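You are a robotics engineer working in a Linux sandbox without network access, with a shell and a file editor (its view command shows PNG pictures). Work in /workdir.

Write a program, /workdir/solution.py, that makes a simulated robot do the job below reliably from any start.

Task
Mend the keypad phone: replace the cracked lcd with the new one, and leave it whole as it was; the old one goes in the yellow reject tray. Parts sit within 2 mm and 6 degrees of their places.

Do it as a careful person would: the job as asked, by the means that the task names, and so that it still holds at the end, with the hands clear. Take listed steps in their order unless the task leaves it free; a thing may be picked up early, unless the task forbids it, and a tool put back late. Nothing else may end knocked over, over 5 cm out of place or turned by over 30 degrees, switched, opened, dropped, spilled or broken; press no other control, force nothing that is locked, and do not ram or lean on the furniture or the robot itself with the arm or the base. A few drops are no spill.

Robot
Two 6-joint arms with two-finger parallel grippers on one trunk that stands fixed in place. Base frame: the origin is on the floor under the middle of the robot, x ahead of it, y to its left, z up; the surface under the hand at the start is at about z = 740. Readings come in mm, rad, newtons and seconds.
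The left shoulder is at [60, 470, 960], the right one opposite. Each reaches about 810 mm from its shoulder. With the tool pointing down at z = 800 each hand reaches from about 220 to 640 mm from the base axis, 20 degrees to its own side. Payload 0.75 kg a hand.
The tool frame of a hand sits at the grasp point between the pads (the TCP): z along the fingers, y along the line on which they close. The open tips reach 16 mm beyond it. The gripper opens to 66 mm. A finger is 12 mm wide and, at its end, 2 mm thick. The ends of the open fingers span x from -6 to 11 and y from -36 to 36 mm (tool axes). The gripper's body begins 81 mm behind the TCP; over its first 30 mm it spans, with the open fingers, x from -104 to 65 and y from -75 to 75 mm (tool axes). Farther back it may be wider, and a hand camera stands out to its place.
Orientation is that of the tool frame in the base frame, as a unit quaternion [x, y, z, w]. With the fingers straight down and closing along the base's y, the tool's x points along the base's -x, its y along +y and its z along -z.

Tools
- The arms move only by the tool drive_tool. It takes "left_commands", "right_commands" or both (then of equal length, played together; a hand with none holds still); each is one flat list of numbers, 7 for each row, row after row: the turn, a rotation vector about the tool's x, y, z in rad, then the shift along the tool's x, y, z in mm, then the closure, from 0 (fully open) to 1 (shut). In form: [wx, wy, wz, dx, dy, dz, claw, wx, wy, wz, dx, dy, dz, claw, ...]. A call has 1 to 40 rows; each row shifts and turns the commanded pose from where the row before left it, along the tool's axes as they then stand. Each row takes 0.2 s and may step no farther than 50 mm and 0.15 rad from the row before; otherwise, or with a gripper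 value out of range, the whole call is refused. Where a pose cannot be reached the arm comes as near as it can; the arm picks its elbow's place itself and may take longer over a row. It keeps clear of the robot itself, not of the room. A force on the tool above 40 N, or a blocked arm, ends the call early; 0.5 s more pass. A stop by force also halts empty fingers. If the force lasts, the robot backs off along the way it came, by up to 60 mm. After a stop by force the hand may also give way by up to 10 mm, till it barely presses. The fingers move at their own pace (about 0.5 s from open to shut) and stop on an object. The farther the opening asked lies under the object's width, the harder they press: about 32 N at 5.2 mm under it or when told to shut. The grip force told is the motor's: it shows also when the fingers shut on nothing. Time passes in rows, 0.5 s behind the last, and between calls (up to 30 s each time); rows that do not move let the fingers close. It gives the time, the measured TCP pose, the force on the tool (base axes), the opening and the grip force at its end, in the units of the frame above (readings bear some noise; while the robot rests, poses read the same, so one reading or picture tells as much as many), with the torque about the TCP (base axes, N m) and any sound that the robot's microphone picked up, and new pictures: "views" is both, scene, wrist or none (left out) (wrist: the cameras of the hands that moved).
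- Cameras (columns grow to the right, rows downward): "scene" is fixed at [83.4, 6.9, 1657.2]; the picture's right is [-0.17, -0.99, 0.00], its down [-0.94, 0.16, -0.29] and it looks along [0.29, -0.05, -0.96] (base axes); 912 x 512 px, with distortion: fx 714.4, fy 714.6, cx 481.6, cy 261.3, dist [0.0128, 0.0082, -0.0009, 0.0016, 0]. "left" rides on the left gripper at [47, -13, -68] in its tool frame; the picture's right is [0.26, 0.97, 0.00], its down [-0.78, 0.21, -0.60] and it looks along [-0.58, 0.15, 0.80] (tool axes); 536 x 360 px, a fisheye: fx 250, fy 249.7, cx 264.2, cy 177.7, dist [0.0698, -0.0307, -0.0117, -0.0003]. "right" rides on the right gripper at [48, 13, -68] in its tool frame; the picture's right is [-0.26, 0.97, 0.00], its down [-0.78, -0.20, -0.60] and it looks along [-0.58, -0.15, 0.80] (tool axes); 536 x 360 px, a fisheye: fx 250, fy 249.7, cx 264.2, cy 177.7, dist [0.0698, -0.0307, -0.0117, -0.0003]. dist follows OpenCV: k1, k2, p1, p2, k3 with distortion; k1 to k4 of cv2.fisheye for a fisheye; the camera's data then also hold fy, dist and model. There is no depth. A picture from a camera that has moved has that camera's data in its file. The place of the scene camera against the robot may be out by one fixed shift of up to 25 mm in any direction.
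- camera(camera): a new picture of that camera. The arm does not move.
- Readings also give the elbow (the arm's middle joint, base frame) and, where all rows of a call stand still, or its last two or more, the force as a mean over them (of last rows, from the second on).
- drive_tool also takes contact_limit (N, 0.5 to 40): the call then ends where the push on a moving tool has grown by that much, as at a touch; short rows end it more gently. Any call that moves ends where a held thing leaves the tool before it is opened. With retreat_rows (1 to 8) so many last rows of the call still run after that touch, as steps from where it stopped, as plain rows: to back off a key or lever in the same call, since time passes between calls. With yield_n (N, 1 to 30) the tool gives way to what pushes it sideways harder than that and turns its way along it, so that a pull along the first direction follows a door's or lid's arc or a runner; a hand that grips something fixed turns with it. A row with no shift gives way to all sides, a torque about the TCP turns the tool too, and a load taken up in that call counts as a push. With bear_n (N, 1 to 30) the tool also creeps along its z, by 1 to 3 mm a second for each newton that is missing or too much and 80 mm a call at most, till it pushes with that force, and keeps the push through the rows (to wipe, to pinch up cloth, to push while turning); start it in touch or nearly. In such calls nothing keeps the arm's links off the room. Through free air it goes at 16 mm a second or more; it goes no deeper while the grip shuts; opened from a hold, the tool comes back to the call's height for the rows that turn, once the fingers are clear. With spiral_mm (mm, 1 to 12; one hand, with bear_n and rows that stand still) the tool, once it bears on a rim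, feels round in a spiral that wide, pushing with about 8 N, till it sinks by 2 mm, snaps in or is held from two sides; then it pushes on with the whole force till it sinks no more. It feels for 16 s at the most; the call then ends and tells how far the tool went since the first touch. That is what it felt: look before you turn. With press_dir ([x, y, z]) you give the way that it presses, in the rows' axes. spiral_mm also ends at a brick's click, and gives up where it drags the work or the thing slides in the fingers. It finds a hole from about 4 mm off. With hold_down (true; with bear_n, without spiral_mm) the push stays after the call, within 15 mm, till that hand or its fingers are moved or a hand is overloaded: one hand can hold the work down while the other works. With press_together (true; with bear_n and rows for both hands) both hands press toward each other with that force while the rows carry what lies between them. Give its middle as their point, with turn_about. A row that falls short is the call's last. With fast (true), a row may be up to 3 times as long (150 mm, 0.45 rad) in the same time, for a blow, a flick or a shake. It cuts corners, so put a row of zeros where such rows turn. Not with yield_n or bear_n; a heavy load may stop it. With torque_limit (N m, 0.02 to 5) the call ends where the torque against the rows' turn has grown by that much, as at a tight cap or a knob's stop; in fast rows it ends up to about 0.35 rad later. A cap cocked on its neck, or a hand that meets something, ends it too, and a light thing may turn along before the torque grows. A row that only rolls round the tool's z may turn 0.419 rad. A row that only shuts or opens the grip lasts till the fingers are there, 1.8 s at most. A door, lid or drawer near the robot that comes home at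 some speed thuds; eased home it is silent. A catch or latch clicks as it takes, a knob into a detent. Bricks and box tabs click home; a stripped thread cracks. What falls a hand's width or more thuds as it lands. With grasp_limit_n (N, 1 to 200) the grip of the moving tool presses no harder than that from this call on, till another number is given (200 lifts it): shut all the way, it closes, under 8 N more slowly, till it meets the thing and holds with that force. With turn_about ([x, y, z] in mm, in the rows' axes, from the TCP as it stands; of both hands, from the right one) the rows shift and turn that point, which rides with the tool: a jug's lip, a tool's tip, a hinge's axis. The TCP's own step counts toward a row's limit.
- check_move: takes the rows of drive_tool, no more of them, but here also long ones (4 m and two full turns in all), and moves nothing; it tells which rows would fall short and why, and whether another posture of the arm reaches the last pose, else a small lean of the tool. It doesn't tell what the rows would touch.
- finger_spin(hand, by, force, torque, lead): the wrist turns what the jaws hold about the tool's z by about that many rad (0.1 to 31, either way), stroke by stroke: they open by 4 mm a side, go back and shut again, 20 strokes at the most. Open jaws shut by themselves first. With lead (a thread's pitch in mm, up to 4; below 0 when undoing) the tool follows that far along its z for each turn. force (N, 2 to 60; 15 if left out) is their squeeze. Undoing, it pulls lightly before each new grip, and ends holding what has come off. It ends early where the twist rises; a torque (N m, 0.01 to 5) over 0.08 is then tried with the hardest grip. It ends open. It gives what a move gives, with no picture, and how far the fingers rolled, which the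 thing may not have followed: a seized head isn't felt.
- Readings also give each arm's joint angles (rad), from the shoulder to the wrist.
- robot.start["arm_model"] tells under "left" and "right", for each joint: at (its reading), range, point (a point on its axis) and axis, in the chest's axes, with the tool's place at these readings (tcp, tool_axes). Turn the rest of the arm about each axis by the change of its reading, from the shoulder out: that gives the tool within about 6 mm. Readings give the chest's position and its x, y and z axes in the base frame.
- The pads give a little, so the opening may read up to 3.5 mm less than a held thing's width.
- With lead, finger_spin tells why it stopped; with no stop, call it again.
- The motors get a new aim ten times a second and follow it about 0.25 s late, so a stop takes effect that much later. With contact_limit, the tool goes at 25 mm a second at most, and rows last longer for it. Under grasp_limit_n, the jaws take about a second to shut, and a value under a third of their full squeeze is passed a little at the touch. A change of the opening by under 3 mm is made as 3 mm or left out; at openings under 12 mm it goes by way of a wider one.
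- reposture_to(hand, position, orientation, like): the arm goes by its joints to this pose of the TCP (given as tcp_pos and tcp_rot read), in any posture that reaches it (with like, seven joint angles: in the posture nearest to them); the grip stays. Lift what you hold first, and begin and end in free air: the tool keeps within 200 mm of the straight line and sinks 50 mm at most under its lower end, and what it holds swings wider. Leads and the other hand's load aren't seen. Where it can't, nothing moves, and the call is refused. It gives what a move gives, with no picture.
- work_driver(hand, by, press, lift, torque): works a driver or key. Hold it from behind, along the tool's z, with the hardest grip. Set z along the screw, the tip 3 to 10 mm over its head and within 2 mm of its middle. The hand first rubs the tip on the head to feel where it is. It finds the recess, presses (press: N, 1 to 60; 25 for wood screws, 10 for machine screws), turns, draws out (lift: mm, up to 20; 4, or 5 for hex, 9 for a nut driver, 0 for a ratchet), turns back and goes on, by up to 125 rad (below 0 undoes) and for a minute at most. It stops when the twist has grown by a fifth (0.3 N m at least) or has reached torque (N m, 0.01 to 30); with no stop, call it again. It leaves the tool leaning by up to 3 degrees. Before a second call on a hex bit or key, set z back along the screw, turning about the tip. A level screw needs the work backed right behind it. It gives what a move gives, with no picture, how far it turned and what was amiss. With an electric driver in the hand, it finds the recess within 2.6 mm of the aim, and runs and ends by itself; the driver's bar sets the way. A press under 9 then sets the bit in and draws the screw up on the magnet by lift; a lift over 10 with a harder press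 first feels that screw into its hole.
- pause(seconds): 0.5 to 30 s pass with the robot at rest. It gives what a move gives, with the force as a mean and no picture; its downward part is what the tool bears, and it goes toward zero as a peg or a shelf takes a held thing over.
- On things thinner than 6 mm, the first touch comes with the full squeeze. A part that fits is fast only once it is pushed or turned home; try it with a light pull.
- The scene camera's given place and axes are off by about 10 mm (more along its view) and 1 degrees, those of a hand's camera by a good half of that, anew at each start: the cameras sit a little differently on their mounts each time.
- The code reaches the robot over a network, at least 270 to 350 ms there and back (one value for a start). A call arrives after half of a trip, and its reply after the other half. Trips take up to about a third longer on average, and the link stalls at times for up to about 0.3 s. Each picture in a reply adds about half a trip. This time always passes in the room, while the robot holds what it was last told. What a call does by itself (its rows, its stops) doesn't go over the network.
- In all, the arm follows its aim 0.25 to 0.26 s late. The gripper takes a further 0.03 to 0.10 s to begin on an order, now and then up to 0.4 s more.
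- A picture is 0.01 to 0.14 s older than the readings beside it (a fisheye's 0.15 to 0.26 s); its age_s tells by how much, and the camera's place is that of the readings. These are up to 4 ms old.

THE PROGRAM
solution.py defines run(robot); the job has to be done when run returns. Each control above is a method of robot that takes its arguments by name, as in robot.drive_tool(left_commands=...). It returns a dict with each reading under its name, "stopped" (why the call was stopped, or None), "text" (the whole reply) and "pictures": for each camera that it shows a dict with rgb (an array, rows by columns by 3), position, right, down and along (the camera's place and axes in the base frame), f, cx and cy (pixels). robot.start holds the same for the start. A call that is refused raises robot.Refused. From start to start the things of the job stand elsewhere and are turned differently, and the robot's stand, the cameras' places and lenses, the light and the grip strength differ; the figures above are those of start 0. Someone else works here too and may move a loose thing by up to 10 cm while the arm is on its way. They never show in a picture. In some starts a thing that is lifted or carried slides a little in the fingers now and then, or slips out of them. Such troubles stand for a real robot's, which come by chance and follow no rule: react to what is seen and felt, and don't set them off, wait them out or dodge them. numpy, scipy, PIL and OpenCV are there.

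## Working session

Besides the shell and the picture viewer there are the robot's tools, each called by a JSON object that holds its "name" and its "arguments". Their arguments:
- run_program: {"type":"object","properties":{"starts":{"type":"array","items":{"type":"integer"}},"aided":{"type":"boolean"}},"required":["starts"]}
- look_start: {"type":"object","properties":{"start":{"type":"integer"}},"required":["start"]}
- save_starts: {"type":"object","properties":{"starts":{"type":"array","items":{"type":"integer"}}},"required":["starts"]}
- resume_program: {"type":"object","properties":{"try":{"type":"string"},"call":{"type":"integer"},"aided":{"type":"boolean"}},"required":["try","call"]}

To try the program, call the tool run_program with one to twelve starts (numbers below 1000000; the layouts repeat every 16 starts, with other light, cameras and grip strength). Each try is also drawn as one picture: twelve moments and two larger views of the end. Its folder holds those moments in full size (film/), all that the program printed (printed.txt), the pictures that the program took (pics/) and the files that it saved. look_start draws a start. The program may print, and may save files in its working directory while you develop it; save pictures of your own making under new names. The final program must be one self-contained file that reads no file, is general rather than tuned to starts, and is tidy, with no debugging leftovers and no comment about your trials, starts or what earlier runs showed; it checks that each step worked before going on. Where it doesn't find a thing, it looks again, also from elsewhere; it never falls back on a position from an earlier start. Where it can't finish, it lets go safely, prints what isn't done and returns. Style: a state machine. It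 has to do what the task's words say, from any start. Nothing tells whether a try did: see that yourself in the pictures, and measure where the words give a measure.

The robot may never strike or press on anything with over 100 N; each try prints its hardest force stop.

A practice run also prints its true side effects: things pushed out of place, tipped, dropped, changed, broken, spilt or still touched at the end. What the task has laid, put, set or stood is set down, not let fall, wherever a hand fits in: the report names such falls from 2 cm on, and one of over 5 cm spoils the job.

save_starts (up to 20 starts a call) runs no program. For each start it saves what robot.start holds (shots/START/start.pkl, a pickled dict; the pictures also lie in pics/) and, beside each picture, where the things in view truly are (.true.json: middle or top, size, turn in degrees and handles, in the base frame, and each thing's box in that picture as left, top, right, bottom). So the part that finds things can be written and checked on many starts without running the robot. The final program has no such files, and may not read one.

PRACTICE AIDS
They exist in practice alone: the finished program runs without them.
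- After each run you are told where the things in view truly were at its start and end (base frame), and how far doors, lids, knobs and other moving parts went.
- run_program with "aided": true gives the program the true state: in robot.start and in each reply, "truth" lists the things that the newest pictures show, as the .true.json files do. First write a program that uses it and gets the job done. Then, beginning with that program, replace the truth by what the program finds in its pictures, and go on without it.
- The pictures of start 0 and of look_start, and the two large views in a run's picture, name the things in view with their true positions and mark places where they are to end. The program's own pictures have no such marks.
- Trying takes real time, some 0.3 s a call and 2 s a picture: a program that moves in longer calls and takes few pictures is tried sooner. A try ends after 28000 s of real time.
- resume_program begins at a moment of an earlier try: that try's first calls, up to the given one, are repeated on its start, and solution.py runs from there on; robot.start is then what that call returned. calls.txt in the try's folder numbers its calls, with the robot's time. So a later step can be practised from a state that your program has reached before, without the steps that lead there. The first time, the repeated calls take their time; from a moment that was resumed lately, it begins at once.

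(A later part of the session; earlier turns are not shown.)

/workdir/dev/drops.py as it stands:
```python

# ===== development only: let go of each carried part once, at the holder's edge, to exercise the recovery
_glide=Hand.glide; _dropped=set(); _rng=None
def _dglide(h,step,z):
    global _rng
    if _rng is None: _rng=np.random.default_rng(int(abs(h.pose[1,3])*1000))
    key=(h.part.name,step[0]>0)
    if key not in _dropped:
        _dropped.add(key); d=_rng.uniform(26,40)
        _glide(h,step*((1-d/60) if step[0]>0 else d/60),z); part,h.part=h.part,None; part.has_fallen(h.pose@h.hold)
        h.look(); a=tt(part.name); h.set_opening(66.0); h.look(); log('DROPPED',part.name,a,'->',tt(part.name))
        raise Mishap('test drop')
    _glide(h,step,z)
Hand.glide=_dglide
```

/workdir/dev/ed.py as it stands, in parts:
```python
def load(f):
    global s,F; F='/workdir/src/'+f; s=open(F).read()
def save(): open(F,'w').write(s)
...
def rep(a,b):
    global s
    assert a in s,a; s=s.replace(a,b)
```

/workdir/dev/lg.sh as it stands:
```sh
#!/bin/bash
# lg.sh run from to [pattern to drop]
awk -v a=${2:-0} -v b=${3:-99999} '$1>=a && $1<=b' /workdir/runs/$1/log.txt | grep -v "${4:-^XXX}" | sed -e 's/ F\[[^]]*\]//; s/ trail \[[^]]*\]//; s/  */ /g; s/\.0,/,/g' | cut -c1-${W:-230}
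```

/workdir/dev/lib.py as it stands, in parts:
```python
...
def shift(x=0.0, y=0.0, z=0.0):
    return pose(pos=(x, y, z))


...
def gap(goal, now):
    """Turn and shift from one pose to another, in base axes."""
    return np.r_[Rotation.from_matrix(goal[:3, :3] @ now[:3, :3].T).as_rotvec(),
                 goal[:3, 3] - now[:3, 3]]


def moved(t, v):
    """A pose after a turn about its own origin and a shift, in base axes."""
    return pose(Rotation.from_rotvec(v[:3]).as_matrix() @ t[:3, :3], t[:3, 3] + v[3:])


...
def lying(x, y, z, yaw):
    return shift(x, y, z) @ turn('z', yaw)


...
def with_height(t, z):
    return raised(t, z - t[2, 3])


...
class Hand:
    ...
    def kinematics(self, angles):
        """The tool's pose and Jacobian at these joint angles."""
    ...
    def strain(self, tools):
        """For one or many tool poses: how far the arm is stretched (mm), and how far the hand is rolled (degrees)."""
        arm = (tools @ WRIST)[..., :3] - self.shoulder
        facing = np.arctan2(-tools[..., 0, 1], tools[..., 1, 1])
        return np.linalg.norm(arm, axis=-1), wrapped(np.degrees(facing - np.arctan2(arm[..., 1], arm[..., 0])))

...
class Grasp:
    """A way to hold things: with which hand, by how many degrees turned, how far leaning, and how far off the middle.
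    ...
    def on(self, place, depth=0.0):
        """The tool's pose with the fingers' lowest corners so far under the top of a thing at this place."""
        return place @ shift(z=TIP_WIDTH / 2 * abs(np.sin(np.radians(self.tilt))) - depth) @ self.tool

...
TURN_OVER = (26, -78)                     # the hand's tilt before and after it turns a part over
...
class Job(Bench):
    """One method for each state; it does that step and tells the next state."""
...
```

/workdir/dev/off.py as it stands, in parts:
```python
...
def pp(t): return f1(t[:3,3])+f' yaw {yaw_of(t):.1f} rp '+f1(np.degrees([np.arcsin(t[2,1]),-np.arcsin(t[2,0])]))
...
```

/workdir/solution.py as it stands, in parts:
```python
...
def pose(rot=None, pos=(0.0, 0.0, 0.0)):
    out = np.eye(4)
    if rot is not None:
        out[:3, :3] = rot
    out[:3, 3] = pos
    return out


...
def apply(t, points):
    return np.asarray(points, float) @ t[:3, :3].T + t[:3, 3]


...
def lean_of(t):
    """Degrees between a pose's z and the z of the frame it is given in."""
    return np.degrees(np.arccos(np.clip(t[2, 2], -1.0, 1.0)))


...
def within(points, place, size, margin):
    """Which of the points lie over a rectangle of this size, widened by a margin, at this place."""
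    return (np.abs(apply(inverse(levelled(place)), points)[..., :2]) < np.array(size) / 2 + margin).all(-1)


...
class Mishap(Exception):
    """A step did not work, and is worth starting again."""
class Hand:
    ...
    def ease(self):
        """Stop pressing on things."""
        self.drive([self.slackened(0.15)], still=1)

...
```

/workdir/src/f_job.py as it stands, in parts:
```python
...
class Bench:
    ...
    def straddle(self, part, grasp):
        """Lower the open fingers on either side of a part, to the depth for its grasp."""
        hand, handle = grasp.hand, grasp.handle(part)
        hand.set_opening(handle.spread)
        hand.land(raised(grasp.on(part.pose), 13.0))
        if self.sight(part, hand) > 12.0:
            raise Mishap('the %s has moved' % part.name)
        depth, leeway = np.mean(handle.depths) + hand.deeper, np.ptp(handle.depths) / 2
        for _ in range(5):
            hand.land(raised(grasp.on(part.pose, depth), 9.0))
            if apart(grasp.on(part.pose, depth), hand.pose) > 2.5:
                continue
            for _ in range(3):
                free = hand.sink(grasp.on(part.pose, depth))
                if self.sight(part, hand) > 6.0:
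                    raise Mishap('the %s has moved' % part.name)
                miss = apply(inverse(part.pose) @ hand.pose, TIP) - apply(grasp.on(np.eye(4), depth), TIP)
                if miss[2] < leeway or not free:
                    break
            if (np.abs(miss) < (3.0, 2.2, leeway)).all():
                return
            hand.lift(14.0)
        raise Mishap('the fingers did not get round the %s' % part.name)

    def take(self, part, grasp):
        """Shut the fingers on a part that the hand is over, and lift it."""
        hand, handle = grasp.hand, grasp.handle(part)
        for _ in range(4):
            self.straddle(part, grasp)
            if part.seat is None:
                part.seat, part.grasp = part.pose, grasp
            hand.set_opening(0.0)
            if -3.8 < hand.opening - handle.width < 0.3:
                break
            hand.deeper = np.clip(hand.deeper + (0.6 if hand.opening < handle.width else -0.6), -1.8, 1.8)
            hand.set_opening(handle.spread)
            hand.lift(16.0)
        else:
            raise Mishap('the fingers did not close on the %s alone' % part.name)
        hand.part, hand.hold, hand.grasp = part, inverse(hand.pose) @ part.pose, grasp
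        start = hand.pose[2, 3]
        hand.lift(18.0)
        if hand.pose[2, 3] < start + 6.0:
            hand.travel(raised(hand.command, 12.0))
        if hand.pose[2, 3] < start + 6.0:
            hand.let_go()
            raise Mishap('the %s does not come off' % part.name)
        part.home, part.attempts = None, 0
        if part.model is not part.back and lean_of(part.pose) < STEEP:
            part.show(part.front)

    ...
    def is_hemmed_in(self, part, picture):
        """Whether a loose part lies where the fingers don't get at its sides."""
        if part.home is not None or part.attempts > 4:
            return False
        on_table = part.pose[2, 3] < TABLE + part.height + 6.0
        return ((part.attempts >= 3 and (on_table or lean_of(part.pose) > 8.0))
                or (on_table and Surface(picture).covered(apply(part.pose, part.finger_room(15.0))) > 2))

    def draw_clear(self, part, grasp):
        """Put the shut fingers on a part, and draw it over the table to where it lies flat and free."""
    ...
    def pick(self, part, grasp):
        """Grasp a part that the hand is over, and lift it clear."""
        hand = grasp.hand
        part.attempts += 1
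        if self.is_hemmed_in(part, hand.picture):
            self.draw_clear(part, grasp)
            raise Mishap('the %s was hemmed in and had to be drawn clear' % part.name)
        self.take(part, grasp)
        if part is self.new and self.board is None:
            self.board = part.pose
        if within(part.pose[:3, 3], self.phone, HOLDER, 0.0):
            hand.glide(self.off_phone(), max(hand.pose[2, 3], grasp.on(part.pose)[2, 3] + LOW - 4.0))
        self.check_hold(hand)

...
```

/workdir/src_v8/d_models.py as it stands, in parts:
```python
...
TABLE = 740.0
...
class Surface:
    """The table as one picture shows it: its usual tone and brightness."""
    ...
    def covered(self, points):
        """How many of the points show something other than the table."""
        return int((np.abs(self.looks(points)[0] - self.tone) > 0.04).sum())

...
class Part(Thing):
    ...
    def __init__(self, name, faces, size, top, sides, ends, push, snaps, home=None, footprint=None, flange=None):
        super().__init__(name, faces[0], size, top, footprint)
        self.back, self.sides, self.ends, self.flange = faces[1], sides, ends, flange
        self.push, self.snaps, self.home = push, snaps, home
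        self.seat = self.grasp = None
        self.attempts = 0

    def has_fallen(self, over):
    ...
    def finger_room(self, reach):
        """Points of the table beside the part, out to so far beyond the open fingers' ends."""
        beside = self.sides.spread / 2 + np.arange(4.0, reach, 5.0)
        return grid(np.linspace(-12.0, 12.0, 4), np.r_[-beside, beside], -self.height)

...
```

View /workdir/pics/m.png

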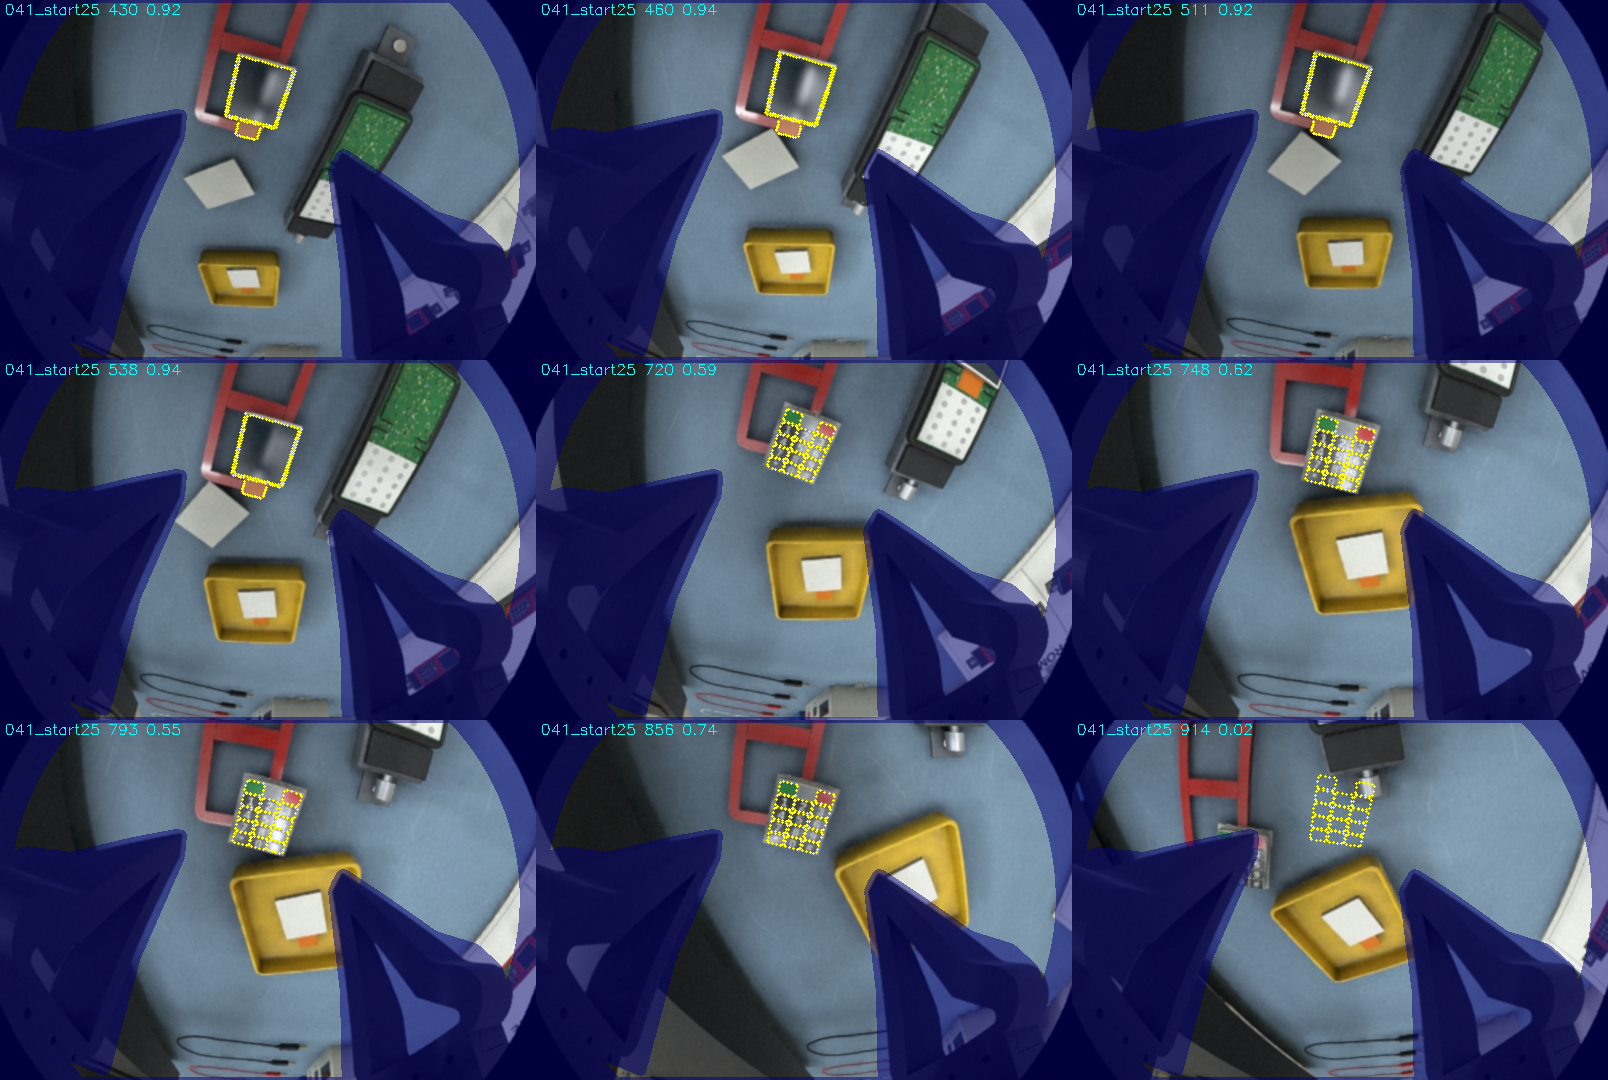

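```bash
cd /workdir && cp -r src src_v9 && cat > /tmp/e.py <<'E'
exec(open('/workdir/dev/ed.py').read())
load('f_job.py')
rep('''            if (np.abs(miss) < (3.0, 2.2, leeway)).all():
                return
''','''            grounded = not free and part.model is part.back
            if (np.abs(miss) < (3.0, 2.2, leeway + 1.8 * grounded)).all():
                if grounded:
                    hand.ease()
                return
''')
rep('''        part.home, part.attempts = None, 0
''','''        part.home, part.misses, part.drags = None, 0, 0
''')
rep('''        if part.home is not None or part.attempts > 4:
            return False
        on_table = part.pose[2, 3] < TABLE + part.height + 6.0
        return ((part.attempts >= 3 and (on_table or lean_of(part.pose) > 8.0))
                or (on_table and Surface(picture).covered(apply(part.pose, part.finger_room(15.0))) > 2))
''','''        if part.home is not None or part.drags > 3:
            return False
        on_table = part.pose[2, 3] < TABLE + part.height + 6.0 and not any(
            within(part.pose[:3, 3], other.pose, other.footprint, 8.0)
            for other in (self.fascia, self.mat) if other is not part and other.pose is not None)
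        if part.misses >= 2:
            return on_table or lean_of(part.pose) > 8.0
        return on_table and part.drags < 2 and Surface(picture).covered(apply(part.pose, part.finger_room(15.0))) > 2
''')
rep('''        part.attempts += 1
        if self.is_hemmed_in(part, hand.picture):
            self.draw_clear(part, grasp)
            raise Mishap('the %s was hemmed in and had to be drawn clear' % part.name)
''','''        if self.is_hemmed_in(part, hand.picture):
            part.misses, part.drags = 0, part.drags + 1
            self.draw_clear(part, grasp)
            raise Mishap('the %s was hemmed in and had to be drawn clear' % part.name)
        part.misses += 1
''')
save()
load('d_models.py')
rep("        self.attempts = 0\n","        self.misses = self.drags = 0\n")
save()
E
python3 /tmp/e.py && grep -n attempts src/*.py; ./mk.sh && cat dev/drops.py >> solution.py && python3 -c "import ast;ast.parse(open('solution.py').read())"; cat dev/sum.sh
```

```text
#!/bin/bash
# sum.sh runprefix : one compact block a run
for d in /workdir/runs/$1*; do echo "== $(basename $d) $(tail -1 $d/log.txt | sed 's/  */ /g')"
python3 - $d <<'PY'
import sys,re
L=open(sys.argv[1]+'/log.txt').read().split('\n'); out=[]; last=None
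for i,l in enumerate(L):
    t=l.split()
    if len(t)<2: continue
    if t[1]=='PICK': out.append(f"{t[0]}:{t[2][:3]}.{re.search(r'(l|r)(eft|ight) tilt',l).group(1)}{re.search(r'tilt (-?\d+)',l).group(1)}")
    if t[1]=='MISHAP': out.append('\n   MISHAP@'+t[0]+' '+' '.join(t[2:])[:70]+'\n  ')
    if t[1] in('FINGERPRESSED','LAYFLAT','TURNOVER','TAKE','DRAG','DROPPED'): out.append('{'+t[0]+' '+' '.join(t[1:])[:(130 if t[1]=='DROPPED' else 60)]+'}')
    if t[1]=='!!' and 'pop' in l and L[i+1].split()[1:2]==['ease']: out.append('POP!')
    if t[1]=='settle_in': n0=int(t[0])
    if t[1]=='press_home': n1=int(t[0])
    if t[1]=='HOLD' and L[i-1].split()[1] in('.','press_home'):
        p=L[i-1] if L[i-1].split()[1]=='.' else L[i-2]; m=re.search(r'load (\S+)',p); s=re.search(r'seat (\[.*?\])',l)
        out.append(f"<{n1-n0}+{int(t[0])-n1-1} {m and m.group(1)}N{' snap' if any('snap' in x for x in L[i-3:i]) else ''} {s and s.group(1)}>")
    if t[1]=='!!' and not re.search("snap|pop'|left the tool|stops so far",l): out.append('!!'+t[0]+' '+' '.join(t[2:])[:50])
print('  ',' '.join(out))
PY
done
```

{"name": "run_program", "arguments": {"starts": [17,20,22], "aided": true}}

```text
start 17: the program ran to its end; ended at 1455 s after 810 calls; force stops 0; side effects: none; picture: runs/042_start17/film.png
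truly, at the start (base frame, mm): key mat middle [376.0, 53.0, 772.0], turned -90.0 degrees; keypad phone body middle [376.0, 80.0, 764.0], turned -90.0 degrees; new lcd middle [278.0, 168.0, 754.0], turned -66.0 degrees; fascia middle [376.0, 80.0, 770.0], turned -90.0 degrees; cracked lcd middle [376.0, 100.0, 770.0], turned -90.0 degrees; yellow reject tray top [351.0, -85.0, 744.0], turned -116.0 degrees; reject tray middle [351.0, -85.0, 751.0], turned -116.0 degrees; spares board middle [275.0, 174.0, 746.0], turned -66.0 degrees; keypad leaflet middle [614.0, 11.0, 873.0], turned -84.0 degrees; black test plug middle [395.0, -420.0, 745.0], turned -90.0 degrees
truly, at the end (base frame, mm): key mat middle [376.0, 53.0, 772.0], turned -90.0 degrees; keypad phone body middle [376.0, 80.0, 764.0], turned -90.0 degrees; new lcd middle [376.0, 100.0, 770.0], turned -90.0 degrees; fascia middle [208.0, 121.0, 743.0], turned -96.0 degrees; cracked lcd middle [262.0, 41.0, 746.0], turned -106.0 degrees; yellow reject tray top [248.0, 26.0, 744.0], turned -154.0 degrees; black test lead middle [268.0, -470.0, 742.0]; black test plug middle [395.0, -420.0, 745.0], turned -90.0 degrees; black test plug middle [395.0, -520.0, 745.0], turned -90.0 degrees; spares board middle [270.0, 191.0, 746.0], turned -59.0 degrees; supply switch middle [536.0, -503.0, 817.0], slid to 0.0 (shut 0.0, open 14.0)
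truly, parts that move: supply switch slides from 0 (shut) to 14 (open) mm: 0 at the start, 0 to 0 on the way, 0 at the end
While trying to take the fascia off: test drop.
While trying to take the fascia off: the fascia leaned on something.
While trying to take the key mat off: test drop.
While trying to take the key mat off: the key mat was hemmed in and had to be drawn clear.
While trying to take the key mat off: the fingers did not get round the key mat.
While trying to take the key mat off: the fingers did not get round the key mat.
While trying to take the key mat off: the key mat was hemmed in and had to be drawn clear.
While trying to put the cracked LCD in the tray: test drop.
While trying to fit the new LCD: test drop.
While trying to fit the new LCD: the new LCD leaned on something.
While trying to fit the key mat: the key mat lay on its face.
While trying to fit the key mat: test drop.
While trying to fit the key mat: the key mat was hemmed in and had to be drawn clear.
While trying to fit the key mat: the key mat was hemmed in and had to be drawn clear.
While trying to fit the key mat: the key mat leaned on something.
Cannot fit the fascia: there is no room within reach for the fascia.
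Not done: fit the fascia.

start 20: the program ran to its end; ended at 1414 s after 737 calls; force stops 0; side effects: none; picture: runs/042_start20/film.png
truly, at the start (base frame, mm): key mat middle [426.0, -46.0, 772.0], turned -90.0 degrees; keypad phone body middle [426.0, -20.0, 764.0], turned -90.0 degrees; new lcd middle [352.0, 119.0, 754.0], turned -58.0 degrees; fascia middle [426.0, -20.0, 770.0], turned -90.0 degrees; cracked lcd middle [426.0, 0.0, 770.0], turned -90.0 degrees; yellow reject tray top [425.0, -213.0, 744.0], turned -59.0 degrees; spares board middle [348.0, 125.0, 746.0], turned -58.0 degrees; reject tray middle [425.0, -213.0, 751.0], turned -59.0 degrees; keypad leaflet middle [707.0, -92.0, 873.0], turned -75.0 degrees
truly, at the end (base frame, mm): key mat middle [426.0, -47.0, 772.0], turned -90.0 degrees; keypad phone body middle [426.0, -20.0, 764.0], turned -90.0 degrees; new lcd middle [426.0, 0.0, 770.0], turned -90.0 degrees; fascia middle [426.0, -20.0, 770.0], turned -90.0 degrees; cracked lcd middle [418.0, -211.0, 746.0], turned -148.0 degrees; yellow reject tray top [426.0, -213.0, 744.0], turned -58.0 degrees; black test lead middle [318.0, -570.0, 742.0]; black test plug middle [445.0, -520.0, 745.0], turned -90.0 degrees; black test plug middle [445.0, -620.0, 745.0], turned -90.0 degrees; reject tray middle [426.0, -213.0, 751.0], turned -58.0 degrees; spares board middle [348.0, 125.0, 746.0], turned -58.0 degrees; supply switch middle [586.0, -603.0, 817.0], slid to 0.0 (shut 0.0, open 14.0)
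truly, parts that move: supply switch slides from 0 (shut) to 14 (open) mm: 0 at the start, 0 to 0 on the way, 0 at the end
While trying to take the fascia off: test drop.
While trying to take the fascia off: the fascia leaned on something.
While trying to take the key mat off: test drop.
While trying to take the key mat off: the key mat leaned on something.
While trying to put the cracked LCD in the tray: test drop.
While trying to fit the new LCD: test drop.
While trying to fit the new LCD: the new LCD has moved.
While trying to fit the new LCD: the new LCD was hemmed in and had to be drawn clear.
While trying to fit the key mat: test drop.
While trying to fit the key mat: the key mat has moved.
While trying to fit the key mat: the key mat leaned on something.
While trying to fit the fascia: test drop.
While trying to fit the fascia: the fascia leaned on something.
The phone is mended.

start 22: the program ran to its end; ended at 1105 s after 683 calls; force stops 0; side effects: kp keys is still touched; picture: runs/042_start22/film.png
truly, at the start (base frame, mm): key mat middle [376.0, 3.0, 772.0], turned -90.0 degrees; keypad phone body middle [376.0, 30.0, 764.0], turned -90.0 degrees; new lcd middle [333.0, 262.0, 754.0], turned -126.0 degrees; fascia middle [376.0, 30.0, 770.0], turned -90.0 degrees; cracked lcd middle [376.0, 50.0, 770.0], turned -90.0 degrees; yellow reject tray top [346.0, -138.0, 744.0], turned -99.0 degrees; reject tray middle [346.0, -138.0, 751.0], turned -99.0 degrees; spares board middle [337.0, 267.0, 746.0], turned -126.0 degrees; keypad leaflet middle [593.0, 45.0, 873.0], turned -97.0 degrees; black test plug middle [395.0, -470.0, 745.0], turned -90.0 degrees
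truly, at the end (base frame, mm): key mat middle [302.0, -248.0, 793.0], turned 132.0 degrees; keypad phone body middle [376.0, 30.0, 764.0], turned -90.0 degrees; new lcd middle [376.0, 50.0, 770.0], turned -90.0 degrees; fascia middle [271.0, 153.0, 743.0], turned -90.0 degrees; cracked lcd middle [350.0, -139.0, 746.0], turned -55.0 degrees; yellow reject tray top [346.0, -138.0, 744.0], turned -99.0 degrees; reject tray middle [346.0, -138.0, 751.0], turned -99.0 degrees; black test plug middle [395.0, -470.0, 745.0], turned -90.0 degrees; black test lead middle [268.0, -520.0, 742.0]; black test plug middle [395.0, -570.0, 745.0], turned -90.0 degrees; spares board middle [337.0, 267.0, 746.0], turned -126.0 degrees; supply switch middle [536.0, -553.0, 817.0], slid to 0.0 (shut 0.0, open 14.0); keypad leaflet middle [593.0, 45.0, 873.0], turned -97.0 degrees
truly, parts that move: supply switch slides from 0 (shut) to 14 (open) mm: 0 at the start, 0 to 0 on the way, 0 at the end
While trying to take the fascia off: test drop.
While trying to take the fascia off: the fascia leaned on something.
While trying to take the key mat off: test drop.
While trying to put the cracked LCD in the tray: test drop.
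While trying to put the cracked LCD in the tray: the cracked LCD was hemmed in and had to be drawn clear.
While trying to put the cracked LCD in the tray: the cracked LCD was hemmed in and had to be drawn clear.
While trying to fit the new LCD: the new LCD slipped out of the fingers.
While trying to fit the new LCD: test drop.
While trying to fit the new LCD: the new LCD was hemmed in and had to be drawn clear.
While trying to fit the new LCD: the new LCD was hemmed in and had to be drawn clear.
While trying to fit the key mat: the right arm was stopped on its way.
While trying to fit the key mat: the right arm was stopped on its way.
While trying to fit the key mat: the right arm was stopped on its way.
While trying to fit the key mat: the right arm was stopped on its way.
While trying to fit the key mat: the right arm was stopped on its way.
While trying to fit the key mat: the right arm was stopped on its way.
While trying to fit the key mat: the right arm was stopped on its way.
While trying to fit the key mat: the right arm was stopped on its way.
While trying to fit the key mat: the right arm was stopped on its way.
While trying to fit the key mat: the right arm was stopped on its way.
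While trying to fit the key mat: the right arm was stopped on its way.
While trying to fit the key mat: the right arm was stopped on its way.
While trying to fit the key mat: the right arm was stopped on its way.
While trying to fit the key mat: the right arm was stopped on its way.
While trying to fit the key mat: the right arm was stopped on its way.
While trying to fit the key mat: the right arm was stopped on its way.
Not done: fit the key mat; fit the fascia.
```

```bash
cd /workdir && n=$(grep -m1 "stopped on its way" runs/042_start22/log.txt | awk '{print $1}'); W=330 dev/lg.sh 042_start22 $((n-40)) $((n+10)) | tail -60
```

```text
 584 open 0.0 r [291.9 43.8 758.8] op 37.8 32.7
 585 lift r [291.7 43.0 772.0] op 37.8 by [-0.2 -0.8 13.2][0.0 0.0 0.0]
 586 HOLD key mat 1.00/68 [-2.0 0.1 5.1] yaw -0.1 rp [-0.5 0.5] TRUE [292, 39, 757.0] y-87.0 t180 [753, 761.0]
 587 fly r [333.1 -247.4 823.2] op 37.8 goal [336.4 -246.1 758.0] floor 823 lane 276 strain [357.5 45.3]
 587 LOWER key mat [336.8 -248.1 747.2] yaw -94.2 rp [2.0 -1.5]
 588 land r [335.8 -243.5 776.2] op 37.8 miss [0.6 -2.6 -4.2][-0.6 0.2 -0.4]
 592 sink True r [334.8 -247.8 762.7] op 37.8 miss [1.6 1.7 0.3][0.2 -0.2 0.2] load -1.3
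 597 touch True r [335.1 -247.5 757.3] op 37.8 part [335.5 -249.6 746.5] yaw -94.3 rp [1.9 -1.7] load 6.7
 598 ease [0.2 0.3 0.0][-0.0 -0.2 0.0] load 6.9
 600 lift r [335.4 -246.3 777.0] op 49.8 by [0.0 0.8 20.0][0.2 -0.1 -0.4]
 601 SIGHT key mat(BACK) 1.00/68 off 1.1 [336.5 -250.1 746.9] yaw -94.5 rp [1.2 -2.2] tips [0.8 -0.3 14.3] TRUE [335, -252, 744.0] y-103.0 t180 [740, 747.0]
 602 fly r [331.0 -252.1 840.6] op 49.8 goal [336.8 -246.5 852.9] floor 834 lane inf strain [363.0 46.5]
 604 land r [335.7 -248.5 831.4] op 65.7 miss [1.1 2.0 1.5][0.3 -0.3 0.2]
 605 SIGHT key mat(BACK) 1.00/68 S 1.00/68 S 0.63/43x off 4.6 [338.4 -254.6 746.8] yaw -94.9 rp [1.4 -2.4] tips [0.8 -1.7 68.5] TRUE [335, -252, 744.0] y-103.0 t180 [740, 747.0]
 605 TAKE key mat right 180 26 slant 28
 607 land r [338.4 -230.7 770.2] op 51.9 miss [2.0 2.9 2.3][0.3 -0.2 0.1]
 608 SIGHT key mat(BACK) 1.00/68 off 5.5 [342.5 -249.4 750.0] yaw -95.6 rp [-0.4 -2.0] tips [-7.2 -5.5 8.2] TRUE [335, -252, 744.0] y-103.0 t180 [740, 747.0]
 609 land r [344.6 -222.0 768.8] op 51.9 miss [0.6 -0.9 -0.4][0.3 -0.1 -0.3]
 614 sink True r [346.1 -222.5 759.6] op 51.9 miss [-0.9 -0.4 -0.2][-0.3 0.2 -0.2] load -0.2
 615 SIGHT key mat(BACK) 1.00/68 off 1.0 [343.5 -250.3 750.0] yaw -95.5 rp [-0.3 -2.0] tips [-17.2 -0.1 -2.4] TRUE [335, -252, 744.0] y-103.0 t180 [740, 747.0]
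 616 open 0.0 r [346.0 -223.0 759.3] op 37.8 32.7
 617 lift r [347.7 -221.3 777.3] op 37.8 by [1.7 1.7 18.0][0.4 -0.6 -0.5]
 618 travel r [339.6 -250.2 847.8] op 37.8 slant 79 miss [-1.1 -3.3 0.2][-0.6 0.4 0.2]
 619 land r [339.5 -250.4 822.5] op 37.8 miss [-1.0 -3.1 1.5][-0.4 0.2 0.4]
 624 !! ['right hand out of reach, approached as far as the arm can: row 1 (row 1: joint 6 at its end (1 is at the shoulder); short by 3.0 mm and 0.0 rad)']
 624 MISHAP the right arm was stopped on its way 
 624 ===== recover t 1033.0 wall 465 cpu 57
 626 lift r [346.3 -253.7 836.2] op 37.8 by [6.8 -0.5 29.1][0.4 -1.4 0.1]
 628 !! ['right hand out of reach, approached as far as the arm can: row 2 (row 2: joint 6 at its end (1 is at the shoulder); short by 19.0 mm and 0.0 rad)']
 628 MISHAP the right arm was stopped on its way 
 628 ===== recover t 1039.0 wall 468 cpu 58
 631 !! ['right hand out of reach, approached as far as the arm can: row 1 (row 1: joint 6 at its end (1 is at the shoulder); short by 18.0 mm and 0.0 rad)']
 631 MISHAP the right arm was stopped on its way 
 631 ===== recover t 1042.8 wall 471 cpu 58
 634 !! ['right hand out of reach, approached as far as the arm can: row 1 (row 1: joint 6 at its end (1 is at the shoulder); short by 16.0 mm and 0.0 rad)']
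 634 MISHAP the right arm was stopped on its way 
 634 ===== recover t 1046.3 wall 473 cpu 58
```

```bash
cd /workdir && dev/sum.sh 042_start17 | cut -c1-330; grep "SIGHT fascia\|SIGHT tray" runs/042_start17/log.txt | sed 's/SIGHT \([a-z]*\).* off/\1 off/; s/tips.*TRUE/TRUE/' | cut -c1-150
```

```text
== 042_start17  810 end wall 710
   39:fas.l0 {54 DROPPED fascia TRUE [352.0, 79.0, 789.0] y-90.0 t0 [786.0, 793.0] -> TRUE [343.0, 81.0, 761.0] y-90.0 t48 [740.0, 781.0]} 
   MISHAP@54 test drop
   {61 LAYFLAT fascia [338.6 76.0 765.1] yaw -87.7 rp [47.4 -1.1]} {64 TAKE fascia left 90 28 slant 19} 
   MISHAP@90 the fascia leaned on something
   95:fas.r-20 133:key.l0 {154 DROPPED key mat TRUE [347.0, 52.0, 791.0] y-90.0 t0 [787.0, 794.0] -> TRUE [316.0, 52.0, 744.0] y-91.0 t180 [740.0, 747.0]} 
   MISHAP@154 test drop
   161:key.l0 {161 DRAG key mat [313.4 47.6 748.8] yaw -87.9 rp [0.0 -1.0]} 
   MISHAP@202 the key mat was hemmed in and had to be drawn clear
   207:key.l0 
   MISHAP@239 the fingers did not get round the key mat
   244:key.l0 
   MISHAP@265 the fingers did not get round the key mat
   270:key.l0 {270 DRAG key mat [315.4 129.4 748.4] yaw -87.2 rp [-0.1 -1.1]} 
   MISHAP@293 the key mat was hemmed in and had to be drawn clear
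   298:key.l0 342:cra.l-12 {358 DROPPED cracked LCD TRUE [347.0, 95.0, 790.0] y-90.0 t1 [788.0, 793.0] -> TRUE [299.0, 97.0, 742.0] y-77.0 t180 [740.0, 745.0]} 
   MISHAP@358 test drop
   365:cra.l-12 399:new.l0 {417 DROPPED new LCD TRUE [340.0, 101.0, 784.0] y-89.0 t1 [781.0, 787.0] -> TRUE [339.0, 120.0, 756.0] y-103.0 t54 [740.0, 772.0]} 
   MISHAP@417 test drop
   {427 LAYFLAT new LCD [336.5 122.5 758.4] yaw -99.9 rp [55.0 -0.7]} {430 TAKE new LCD left 90 32 slant 23} 
   MISHAP@469 the new LCD leaned on something
   477:new.l0 <3+5 18.9N snap [0.2 0.3 -0.4]> {515 TURNOVER key mat [349.5 224.5 747.6] yaw -87.1 rp [0.3 -1.0]} 518:key.l0 {549 TAKE key mat left 0 26 slant 25} 
   MISHAP@576 the key mat lay on its face
   586:key.l0 {604 DROPPED key mat TRUE [342.0, 56.0, 785.0] y-90.0 t1 [781.0, 789.0] -> TRUE [344.0, 59.0, 759.0] y-90.0 t63 [740.0, 778.0]} 
   MISHAP@604 test drop
   {608 TURNOVER key mat [357.8 -103.9 740.3] yaw 114.3 rp [0.2 1.1]} 616:key.r0 {616 DRAG key mat [349.4 -80.9 737.0] yaw -66.9 rp [0.8 2.7]} 
   MISHAP@644 the key mat was hemmed in and had to be drawn clear
   {652 TURNOVER key mat [320.7 -23.4 738.4] yaw -100.0 rp [0.3 -0.1} 663:key.r0 {663 DRAG key mat [323.0 -4.6 737.3] yaw 78.9 rp [0.0 -1.1]} 
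   MISHAP@702 the key mat was hemmed in and had to be drawn clear
   {713 LAYFLAT key mat [336.1 64.7 761.1] yaw -89.6 rp [57.5 -1.0]} {716 TAKE key mat left 90 32 slant 26} 
   MISHAP@748 the key mat leaned on something
   756:key.l0 <12+8 8.5N [0.4 -0.1 0.3]>
  28   tray off 13.2 [348.6 -78.2 762.3] yaw -114.3 rp [-0.6 1.7] TRUE [351.0, -85.0, 751.0] y-116.0 t0 [740.0, 762.0]
  36   fascia off 3.8 [374.1 75.7 775.7] yaw -87.4 rp [0.1 -1.0] TRUE [376.0, 80.0, 770.0] y-90.0 t0 [767.0, 774.0]
  39   fascia off 0.2 [373.9 75.6 775.7] yaw -87.4 rp [0.0 -1.0] TRUE [376.0, 80.0, 770.0] y-90.0 t0 [767.0, 774.0]
  42     fascia off 0.8 [373.7 76.4 775.4] yaw -87.3 rp [0.2 -1.2] TRUE [376.0, 80.0, 770.0] y-90.0 t0 [767.0, 774.0]
  48     fascia off 0.2 [373.7 76.6 775.3] yaw -87.3 rp [0.2 -1.3] TRUE [376.0, 80.0, 770.0] y-90.0 t0 [767.0, 774.0]
  58   fascia off 39.4 [338.4 76.0 764.7] yaw -87.6 rp [47.4 -1.0] TRUE [343.0, 81.0, 761.0] y-90.0 t48 [740.0, 781.0]
  61   fascia off 0.5 [338.6 76.0 765.1] yaw -87.7 rp [47.4 -1.1] TRUE [343.0, 81.0, 761.0] y-90.0 t48 [740.0, 781.0]
  64    fascia off 1.0 [337.7 75.8 764.7] yaw -87.6 rp [47.2 -1.0] TRUE [343.0, 81.0, 761.0] y-90.0 t48 [740.0, 781.0]
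  67     fascia off 1.3 [336.9 76.3 764.3] yaw -87.8 rp [46.9 -1.7] TRUE [343.0, 81.0, 761.0] y-90.0 t48 [740.0, 781.0]
  74     fascia off 0.6 [337.0 76.9 764.6] yaw -87.7 rp [46.8 -1.8] TRUE [343.0, 81.0, 761.0] y-90.0 t48 [740.0, 781.0]
  90     fascia off 13.3 [274.2 24.0 751.4] yaw -87.5 rp [19.0 -0.8] TRUE [277.0, 29.0, 743.0] y-90.0 t0 [740.0, 747.0]
  95   fascia off 11.7 [277.0 34.5 750.8] yaw -89.5 rp [1.8 1.5] TRUE [277.0, 29.0, 743.0] y-90.0 t0 [740.0, 747.0]
  98     fascia off 1.6 [276.4 33.0 750.3] yaw -89.5 rp [1.5 1.5] TRUE [277.0, 29.0, 743.0] y-90.0 t0 [740.0, 747.0]
 105     fascia off 0.5 [276.0 32.4 750.4] yaw -89.5 rp [1.4 1.5] TRUE [277.0, 29.0, 743.0] y-90.0 t0 [740.0, 747.0]
 111     fascia off 0.3 [276.2 32.5 750.6] yaw -89.5 rp [1.3 1.5] TRUE [277.0, 29.0, 743.0] y-90.0 t0 [740.0, 747.0]
 128    fascia off 0.6 [270.5 26.2 750.5] yaw -87.0 rp [1.4 1.5] TRUE [271.0, 22.0, 743.0] y-88.0 t0 [740.0, 747.0]
 379   tray off 13.7 [349.3 -89.7 764.2] yaw -113.0 rp [-1.7 -1.0] TRUE [351.0, -85.0, 751.0] y-116.0 t0 [740.0, 762.0]
 381   tray off 1.3 [348.3 -89.1 764.2] yaw -113.2 rp [-0.9 -1.6] TRUE [351.0, -85.0, 751.0] y-116.0 t0 [740.0, 762.0]
 806   fascia off inf [270.5 26.2 750.5] yaw -87.0 rp [1.4 1.5] TRUE [208.0, 121.0, 743.0] y-96.0 t0 [740.0, 747.0]
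 809   fascia off 88.8 [202.6 112.3 744.6] yaw -92.8 rp [-3.1 -3.5] TRUE [208.0, 121.0, 743.0] y-96.0 t0 [740.0, 747.0]
```

```bash
cd /workdir/dev && cat t43.py; python3 - <<'E'
from off import *
S=pickle.load(open('/workdir/shots/0/start.pkl','rb'))
m=S['arm_model']['right']
for k in ('at','range','point','axis'): print(k,m[k])
print(m['tcp'],m['tool_axes'])
E
grep -h "slant 7\|slant 8" ../runs/04[012]*/log.txt | grep travel | cut -c1-140; grep -l "joint 6" ../runs/*/log.txt
```

```text
from off import *
import json,glob,time
class Rb: pass
for s in range(16):
    rb=Rb(); rb.start=pickle.load(open(f'/workdir/shots/{s}/start.pkl','rb')); B=Job(rb)
    T={}
    for f in glob.glob(f'/workdir/shots/{s}/**/*.true.json',recursive=True):
        j=json.load(open(f))
        for t in (j if isinstance(j,list) else j.get('things',j.get('truth',[]))): T[t['name']]=t
    if not all(k in T for k in('fascia','reject tray','new lcd')): print(s,'missing',list(T)); continue
    P=lambda n,z:lying(*T[n]['centre'][:2],z,T[n]['yaw'])
    B.phone=P('fascia',774); B.tray.pose=P('reject tray',762); B.new.pose=P('new lcd',757)
    for p in (B.fascia,B.mat):
        p.pose=B.phone@p.home; g=min(B.grasps,key=lambda g:g.cost(p.pose,-20.))
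        sp=B.free_spots(p,shift(B.phone[0,3]-70,np.sign(g.hand.shoulder[1])*190)); p.pose=sp[np.isfinite(g.cost(sp,14.))][0]
    out=[]
    for p,gone in ((B.new,[]),(B.mat,[B.new]),(B.fascia,[B.new,B.mat])):
        for q in gone: q.pose=B.phone
        keep=p.pose; p.pose=shift(-65)@B.phone; t0=time.time(); h,sp=B.turning_spots(p)
        out.append(f"{p.name[:3]} {h.side[0]} n{len(sp)} "+(f"{f1(sp[0][:2,3])} {yaw_of(sp[0]):.0f} h{B.headroom(p,sp[:1])[0]:.0f}" if len(sp) else '')); p.pose=keep
    print(s,f1(B.phone[:2,3]),' | '.join(out),'%.1fs'%(time.time()-t0))
at [1.06395, 0.32707, 0.0, 1.1966, 0.00105, 1.63101, 1.05924]
range [[-3.05433, 3.05433], [-1.81514, 1.22173], [0.0, 0.0], [0.03491, 3.10669], [-3.05433, 3.05433], [-1.8326, 2.19911], [-3.05433, 3.05433]]
point [[60.0, -470.0, -48.1], [60.0, -470.0, 0.0], [60.0, -470.0, 0.0], [134.2, -336.4, 265.0], [231.1, -161.8, 274.4], [279.6, -74.5, 279.1], [278.9, -75.6, 174.4]]
axis [[0.0, 0.0, 1.0], [-0.8743, 0.4854, 0.0], [0.0, 0.0, 0.0], [-0.8743, 0.4854, 0.0], [0.4849, 0.8733, 0.0472], [-0.8743, 0.4854, 0.0011], [-0.0073, -0.0108, -0.9999]]
[278.2, -76.6, 79.4] [[-1.0, -0.004, 0.0065], [-0.004, 0.9999, -0.0108], [-0.0065, -0.0108, -0.9999]]
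 236    travel l [291.8 70.9 883.9] F[1.3 -1.6 2.5] op 37.8 slant 78 miss [1.1 2.9 -1.9][-0.0 0.2 0.3]
 352    travel l [286.4 67.6 884.7] F[1.0 -1.1 2.2] op 37.8 slant 79 miss [-0.2 4.8 -2.7][0.5 0.4 0.3]
 389    travel l [291.9 67.5 850.9] F[0.9 -1.6 2.8] op 34.8 slant 78 miss [-1.1 6.0 -2.9][0.2 0.6 0.0]
 694    travel l [354.1 258.3 845.9] F[-3.6 0.1 3.1] op 34.8 slant 78 miss [2.6 1.3 2.1][-0.3 -0.2 0.1]
 488    travel l [363.8 255.0 846.2] F[-3.3 -0.3 3.8] op 34.7 slant 78 miss [2.6 -0.1 1.8][-0.5 -0.3 0.1]
 596    travel l [369.9 232.9 857.3] F[-3.1 1.4 3.1] op 37.7 slant 78 miss [3.5 1.9 2.2][-0.3 -0.7 0.6]
 748    travel r [322.8 -313.5 847.8] F[-2.7 0.6 3.0] op 37.7 slant 78 miss [-0.1 -5.0 0.2][-0.3 -0.1 -0.4]
 666    travel r [346.8 -225.2 847.7] F[-3.2 -0.1 2.9] op 37.6 slant 78 miss [0.5 -4.6 0.3][-0.1 -0.0 -0.4]
1134    travel l [376.5 328.2 847.4] F[-3.9 -1.1 2.8] op 37.6 slant 78 miss [0.7 4.1 0.6][0.3 0.2 0.5]
1289    travel r [372.7 -258.4 848.4] F[-3.4 -0.9 3.0] op 49.0 slant 78 miss [-2.0 -2.9 -0.4][-0.1 -0.2 0.4]
 563    travel l [354.7 223.5 845.4] F[-1.4 0.0 2.7] op 37.8 slant 78 miss [2.9 1.3 2.6][-0.3 -0.1 -0.1]
 618    travel r [339.6 -250.2 847.8] F[-2.3 1.4 2.8] op 37.8 slant 79 miss [-1.1 -3.3 0.2][-0.6 0.4 0.2]
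../runs/042_start22/log.txt
```

```bash
cd /workdir/dev && cat > t45.py <<'E'
from off import *
class Rb: pass
rb=Rb(); rb.start=pickle.load(open('/workdir/shots/0/start.pkl','rb')); B=Job(rb)
for n in (624,628,631):
    S=pickle.load(open(f'/workdir/runs/042_start22/state{n}.pkl','rb')); h=S['hands'][1]
    print(n,h['angles'],pp(h['pose']),h['pose'][:3,2],B.hands[1].strain(h['pose']))
def ik(h,goal,q):
    t0=h.kinematics(q)[0]
    for s in np.linspace(0,1,12)[1:]:
        g=moved(t0,gap(goal,t0)*s)
        for _ in range(3):
            t,J=h.kinematics(q); q=q+np.linalg.solve(J.T@J+1e-6*np.eye(6),J.T@gap(g,t))
    return q
h=B.hands[1]
print('rows: x,y ; cols: yaw')
for x in (300,340,380,420):
  for y in (-100,-175,-250,-325,-400):
    out=[]
    for yaw in (60,70,80,90,100,110,120):
        sp=lying(x,y,740,yaw); st,en=(Grasp(h,0,t,(16.,0,-1.2)) for t in TURN_OVER)
        q=ik(h,DOWN_:=with_height(Grasp(h,0,0).on(sp),850),h.angles); g=with_height(en.on(sp),804); q=ik(h,with_height(g,850),q); q=ik(h,g,q); q2=ik(h,g@shift(z=-45),q)
        s,r=h.strain(sp@Grasp(h,0,-78).tool)
        out.append('%3.0f/%3.0f%s%4.0f %4.0f'%(s,r,'*' if s>305 and abs(-r+65)<50 else ' ',np.degrees(q[5]),np.degrees(q2[5])))
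    print(x,y,' | '.join(out))
E
python3 t45.py
```

```text
624 [ 0.08  0.71  2.35  1.72  1.35 -3.07] [339.7 -253.1 808.2] yaw -94.6 rp [-0.0 78.4] [ 0.08  0.98 -0.2 ] (np.float64(287.06728251932464), np.float64(80.55971256568051))
628 [ 0.08  0.6   2.45  1.72  1.35 -3.06] [321.5 -254.7 833.9] yaw -91.6 rp [-0.7 78.2] [ 0.08  0.98 -0.2 ] (np.float64(260.20845659503914), np.float64(80.54728302262322))
631 [ 0.08  0.6   2.46  1.72  1.35 -3.06] [319.0 -254.8 833.3] yaw -92.9 rp [-0.4 78.1] [ 0.08  0.98 -0.21] (np.float64(258.15006933853044), np.float64(80.53583468561067))
rows: x,y ; cols: yaw
300 -100 288/  6    0   -1 | 296/ 24 -179 -182 | 312/ 41*-176 -179 | 335/ 56*-172 -174 | 364/ 70*-166 -167 | 396/ 81*-160 -159 | 429/ 91*-154 -153
300 -175 246/ 20 -183 -188 | 259/ 40 -184 -189 | 280/ 57 -182 -185 | 307/ 71*-177 -178 | 337/ 82*-171 -170 | 369/ 93*-165 -164 | 402/102*-160 -158
300 -250 221/ 44 -193 -202 | 241/ 62 -192 -196 | 266/ 76 -187 -188 | 295/ 88 -180 -179 | 326/ 97*-174 -172 | 357/106*-168 -166 | 387/114*-164 -161
300 -325 221/ 75 -201 -204 | 246/ 87 -194 -193 | 273/ 97 -187 -184 | 302/105 -180 -176 | 331/113*-174 -171 | 360/120 -170 -166 | 387/126 -166 -163
300 -400 245/100 -195 -191 | 272/107 -187 -183 | 299/114 -181 -176 | 327/120 -176 -172 | 353/126 -172 -168 | 378/132 -169 -166 | 402/138 -167 -164
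340 -100 309/ 13 -359 -360 | 320/ 30*-176 -179 | 339/ 46*-172 -174 | 365/ 60*-166 -168 | 395/ 73*-160 -160 | 428/ 84*-154 -153 | 462/ 94*-148 -147
340 -175 270/ 27 -182 -186 | 287/ 45 -180 -184 | 311/ 60*-176 -178 | 339/ 73*-170 -171 | 371/ 85*-164 -164 | 404/ 95*-159 -157 | 437/104*-154 -152
340 -250 248/ 48 -188 -193 | 271/ 64 -185 -187 | 298/ 77 -179 -179 | 329/ 88*-173 -172 | 360/ 98*-167 -165 | 392/106*-162 -160 | 423/114*-158 -156
340 -325 248/ 72 -191 -194 | 275/ 84 -185 -185 | 304/ 94 -179 -176 | 335/103*-173 -170 | 365/111*-167 -165 | 395/119 -164 -161 | 423/126 -161 -158
340 -400 269/ 93 -187 -185 | 298/102 -180 -177 | 328/109*-174 -171 | 357/117 -170 -166 | 385/123 -166 -163 | 412/130 -164 -161 | 436/136 -162 -160
380 -100 333/ 19*-177 -178 | 347/ 35*-172 -175 | 369/ 50*-167 -169 | 397/ 63*-160 -161 | 428/ 75*-154 -154 | 461/ 86*-147 -147 | 496/ 96*-142 -141
380 -175 297/ 32 -179 -182 | 317/ 49*-175 -178 | 343/ 63*-170 -171 | 373/ 75*-164 -164 | 405/ 86*-158 -157 | 439/ 96*-152 -151 | 472/105*-148 -146
380 -250 278/ 50 -182 -186 | 302/ 65 -178 -180 | 332/ 77*-172 -172 | 363/ 88*-166 -165 | 396/ 98*-160 -159 | 429/107*-156 -154 | 460/115*-152 -150
380 -325 277/ 70 -184 -185 | 306/ 82*-178 -177 | 337/ 92*-171 -170 | 369/102*-166 -164 | 401/110*-161 -159 | 431/118 -158 -155 | 460/125 -155 -153
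380 -400 297/ 88 -180 -179 | 328/ 97*-174 -171 | 359/106*-168 -166 | 389/114*-164 -161 | 419/121 -160 -158 | 447/128 -158 -156 | 472/135 -157 -154
420 -100 360/ 24*-173 -175 | 377/ 39*-168 -170 | 401/ 53*-161 -163 | 430/ 66*-154 -155 | 462/ 78*-147 -148 | 496/ 88*-141 -141 | 530/ 98*-136 -135
420 -175 327/ 36*-175 -177 | 349/ 51*-170 -172 | 377/ 65*-164 -165 | 408/ 77*-157 -158 | 441/ 88*-151 -151 | 475/ 97*-146 -145 | 509/106*-142 -140
420 -250 309/ 52*-176 -179 | 336/ 66*-171 -172 | 366/ 78*-165 -165 | 399/ 88*-159 -158 | 432/ 98*-154 -153 | 465/107*-150 -148 | 497/115 -146 -144
420 -325 309/ 68*-176 -178 | 339/ 80*-170 -170 | 371/ 91*-164 -163 | 404/100*-159 -158 | 437/109*-155 -153 | 468/117 -152 -149 | 497/125 -150 -147
420 -400 327/ 84*-173 -172 | 359/ 94*-167 -166 | 391/103*-162 -160 | 423/111*-158 -155 | 453/119 -155 -152 | 482/126 -153 -150 | 508/134 -152 -148
```

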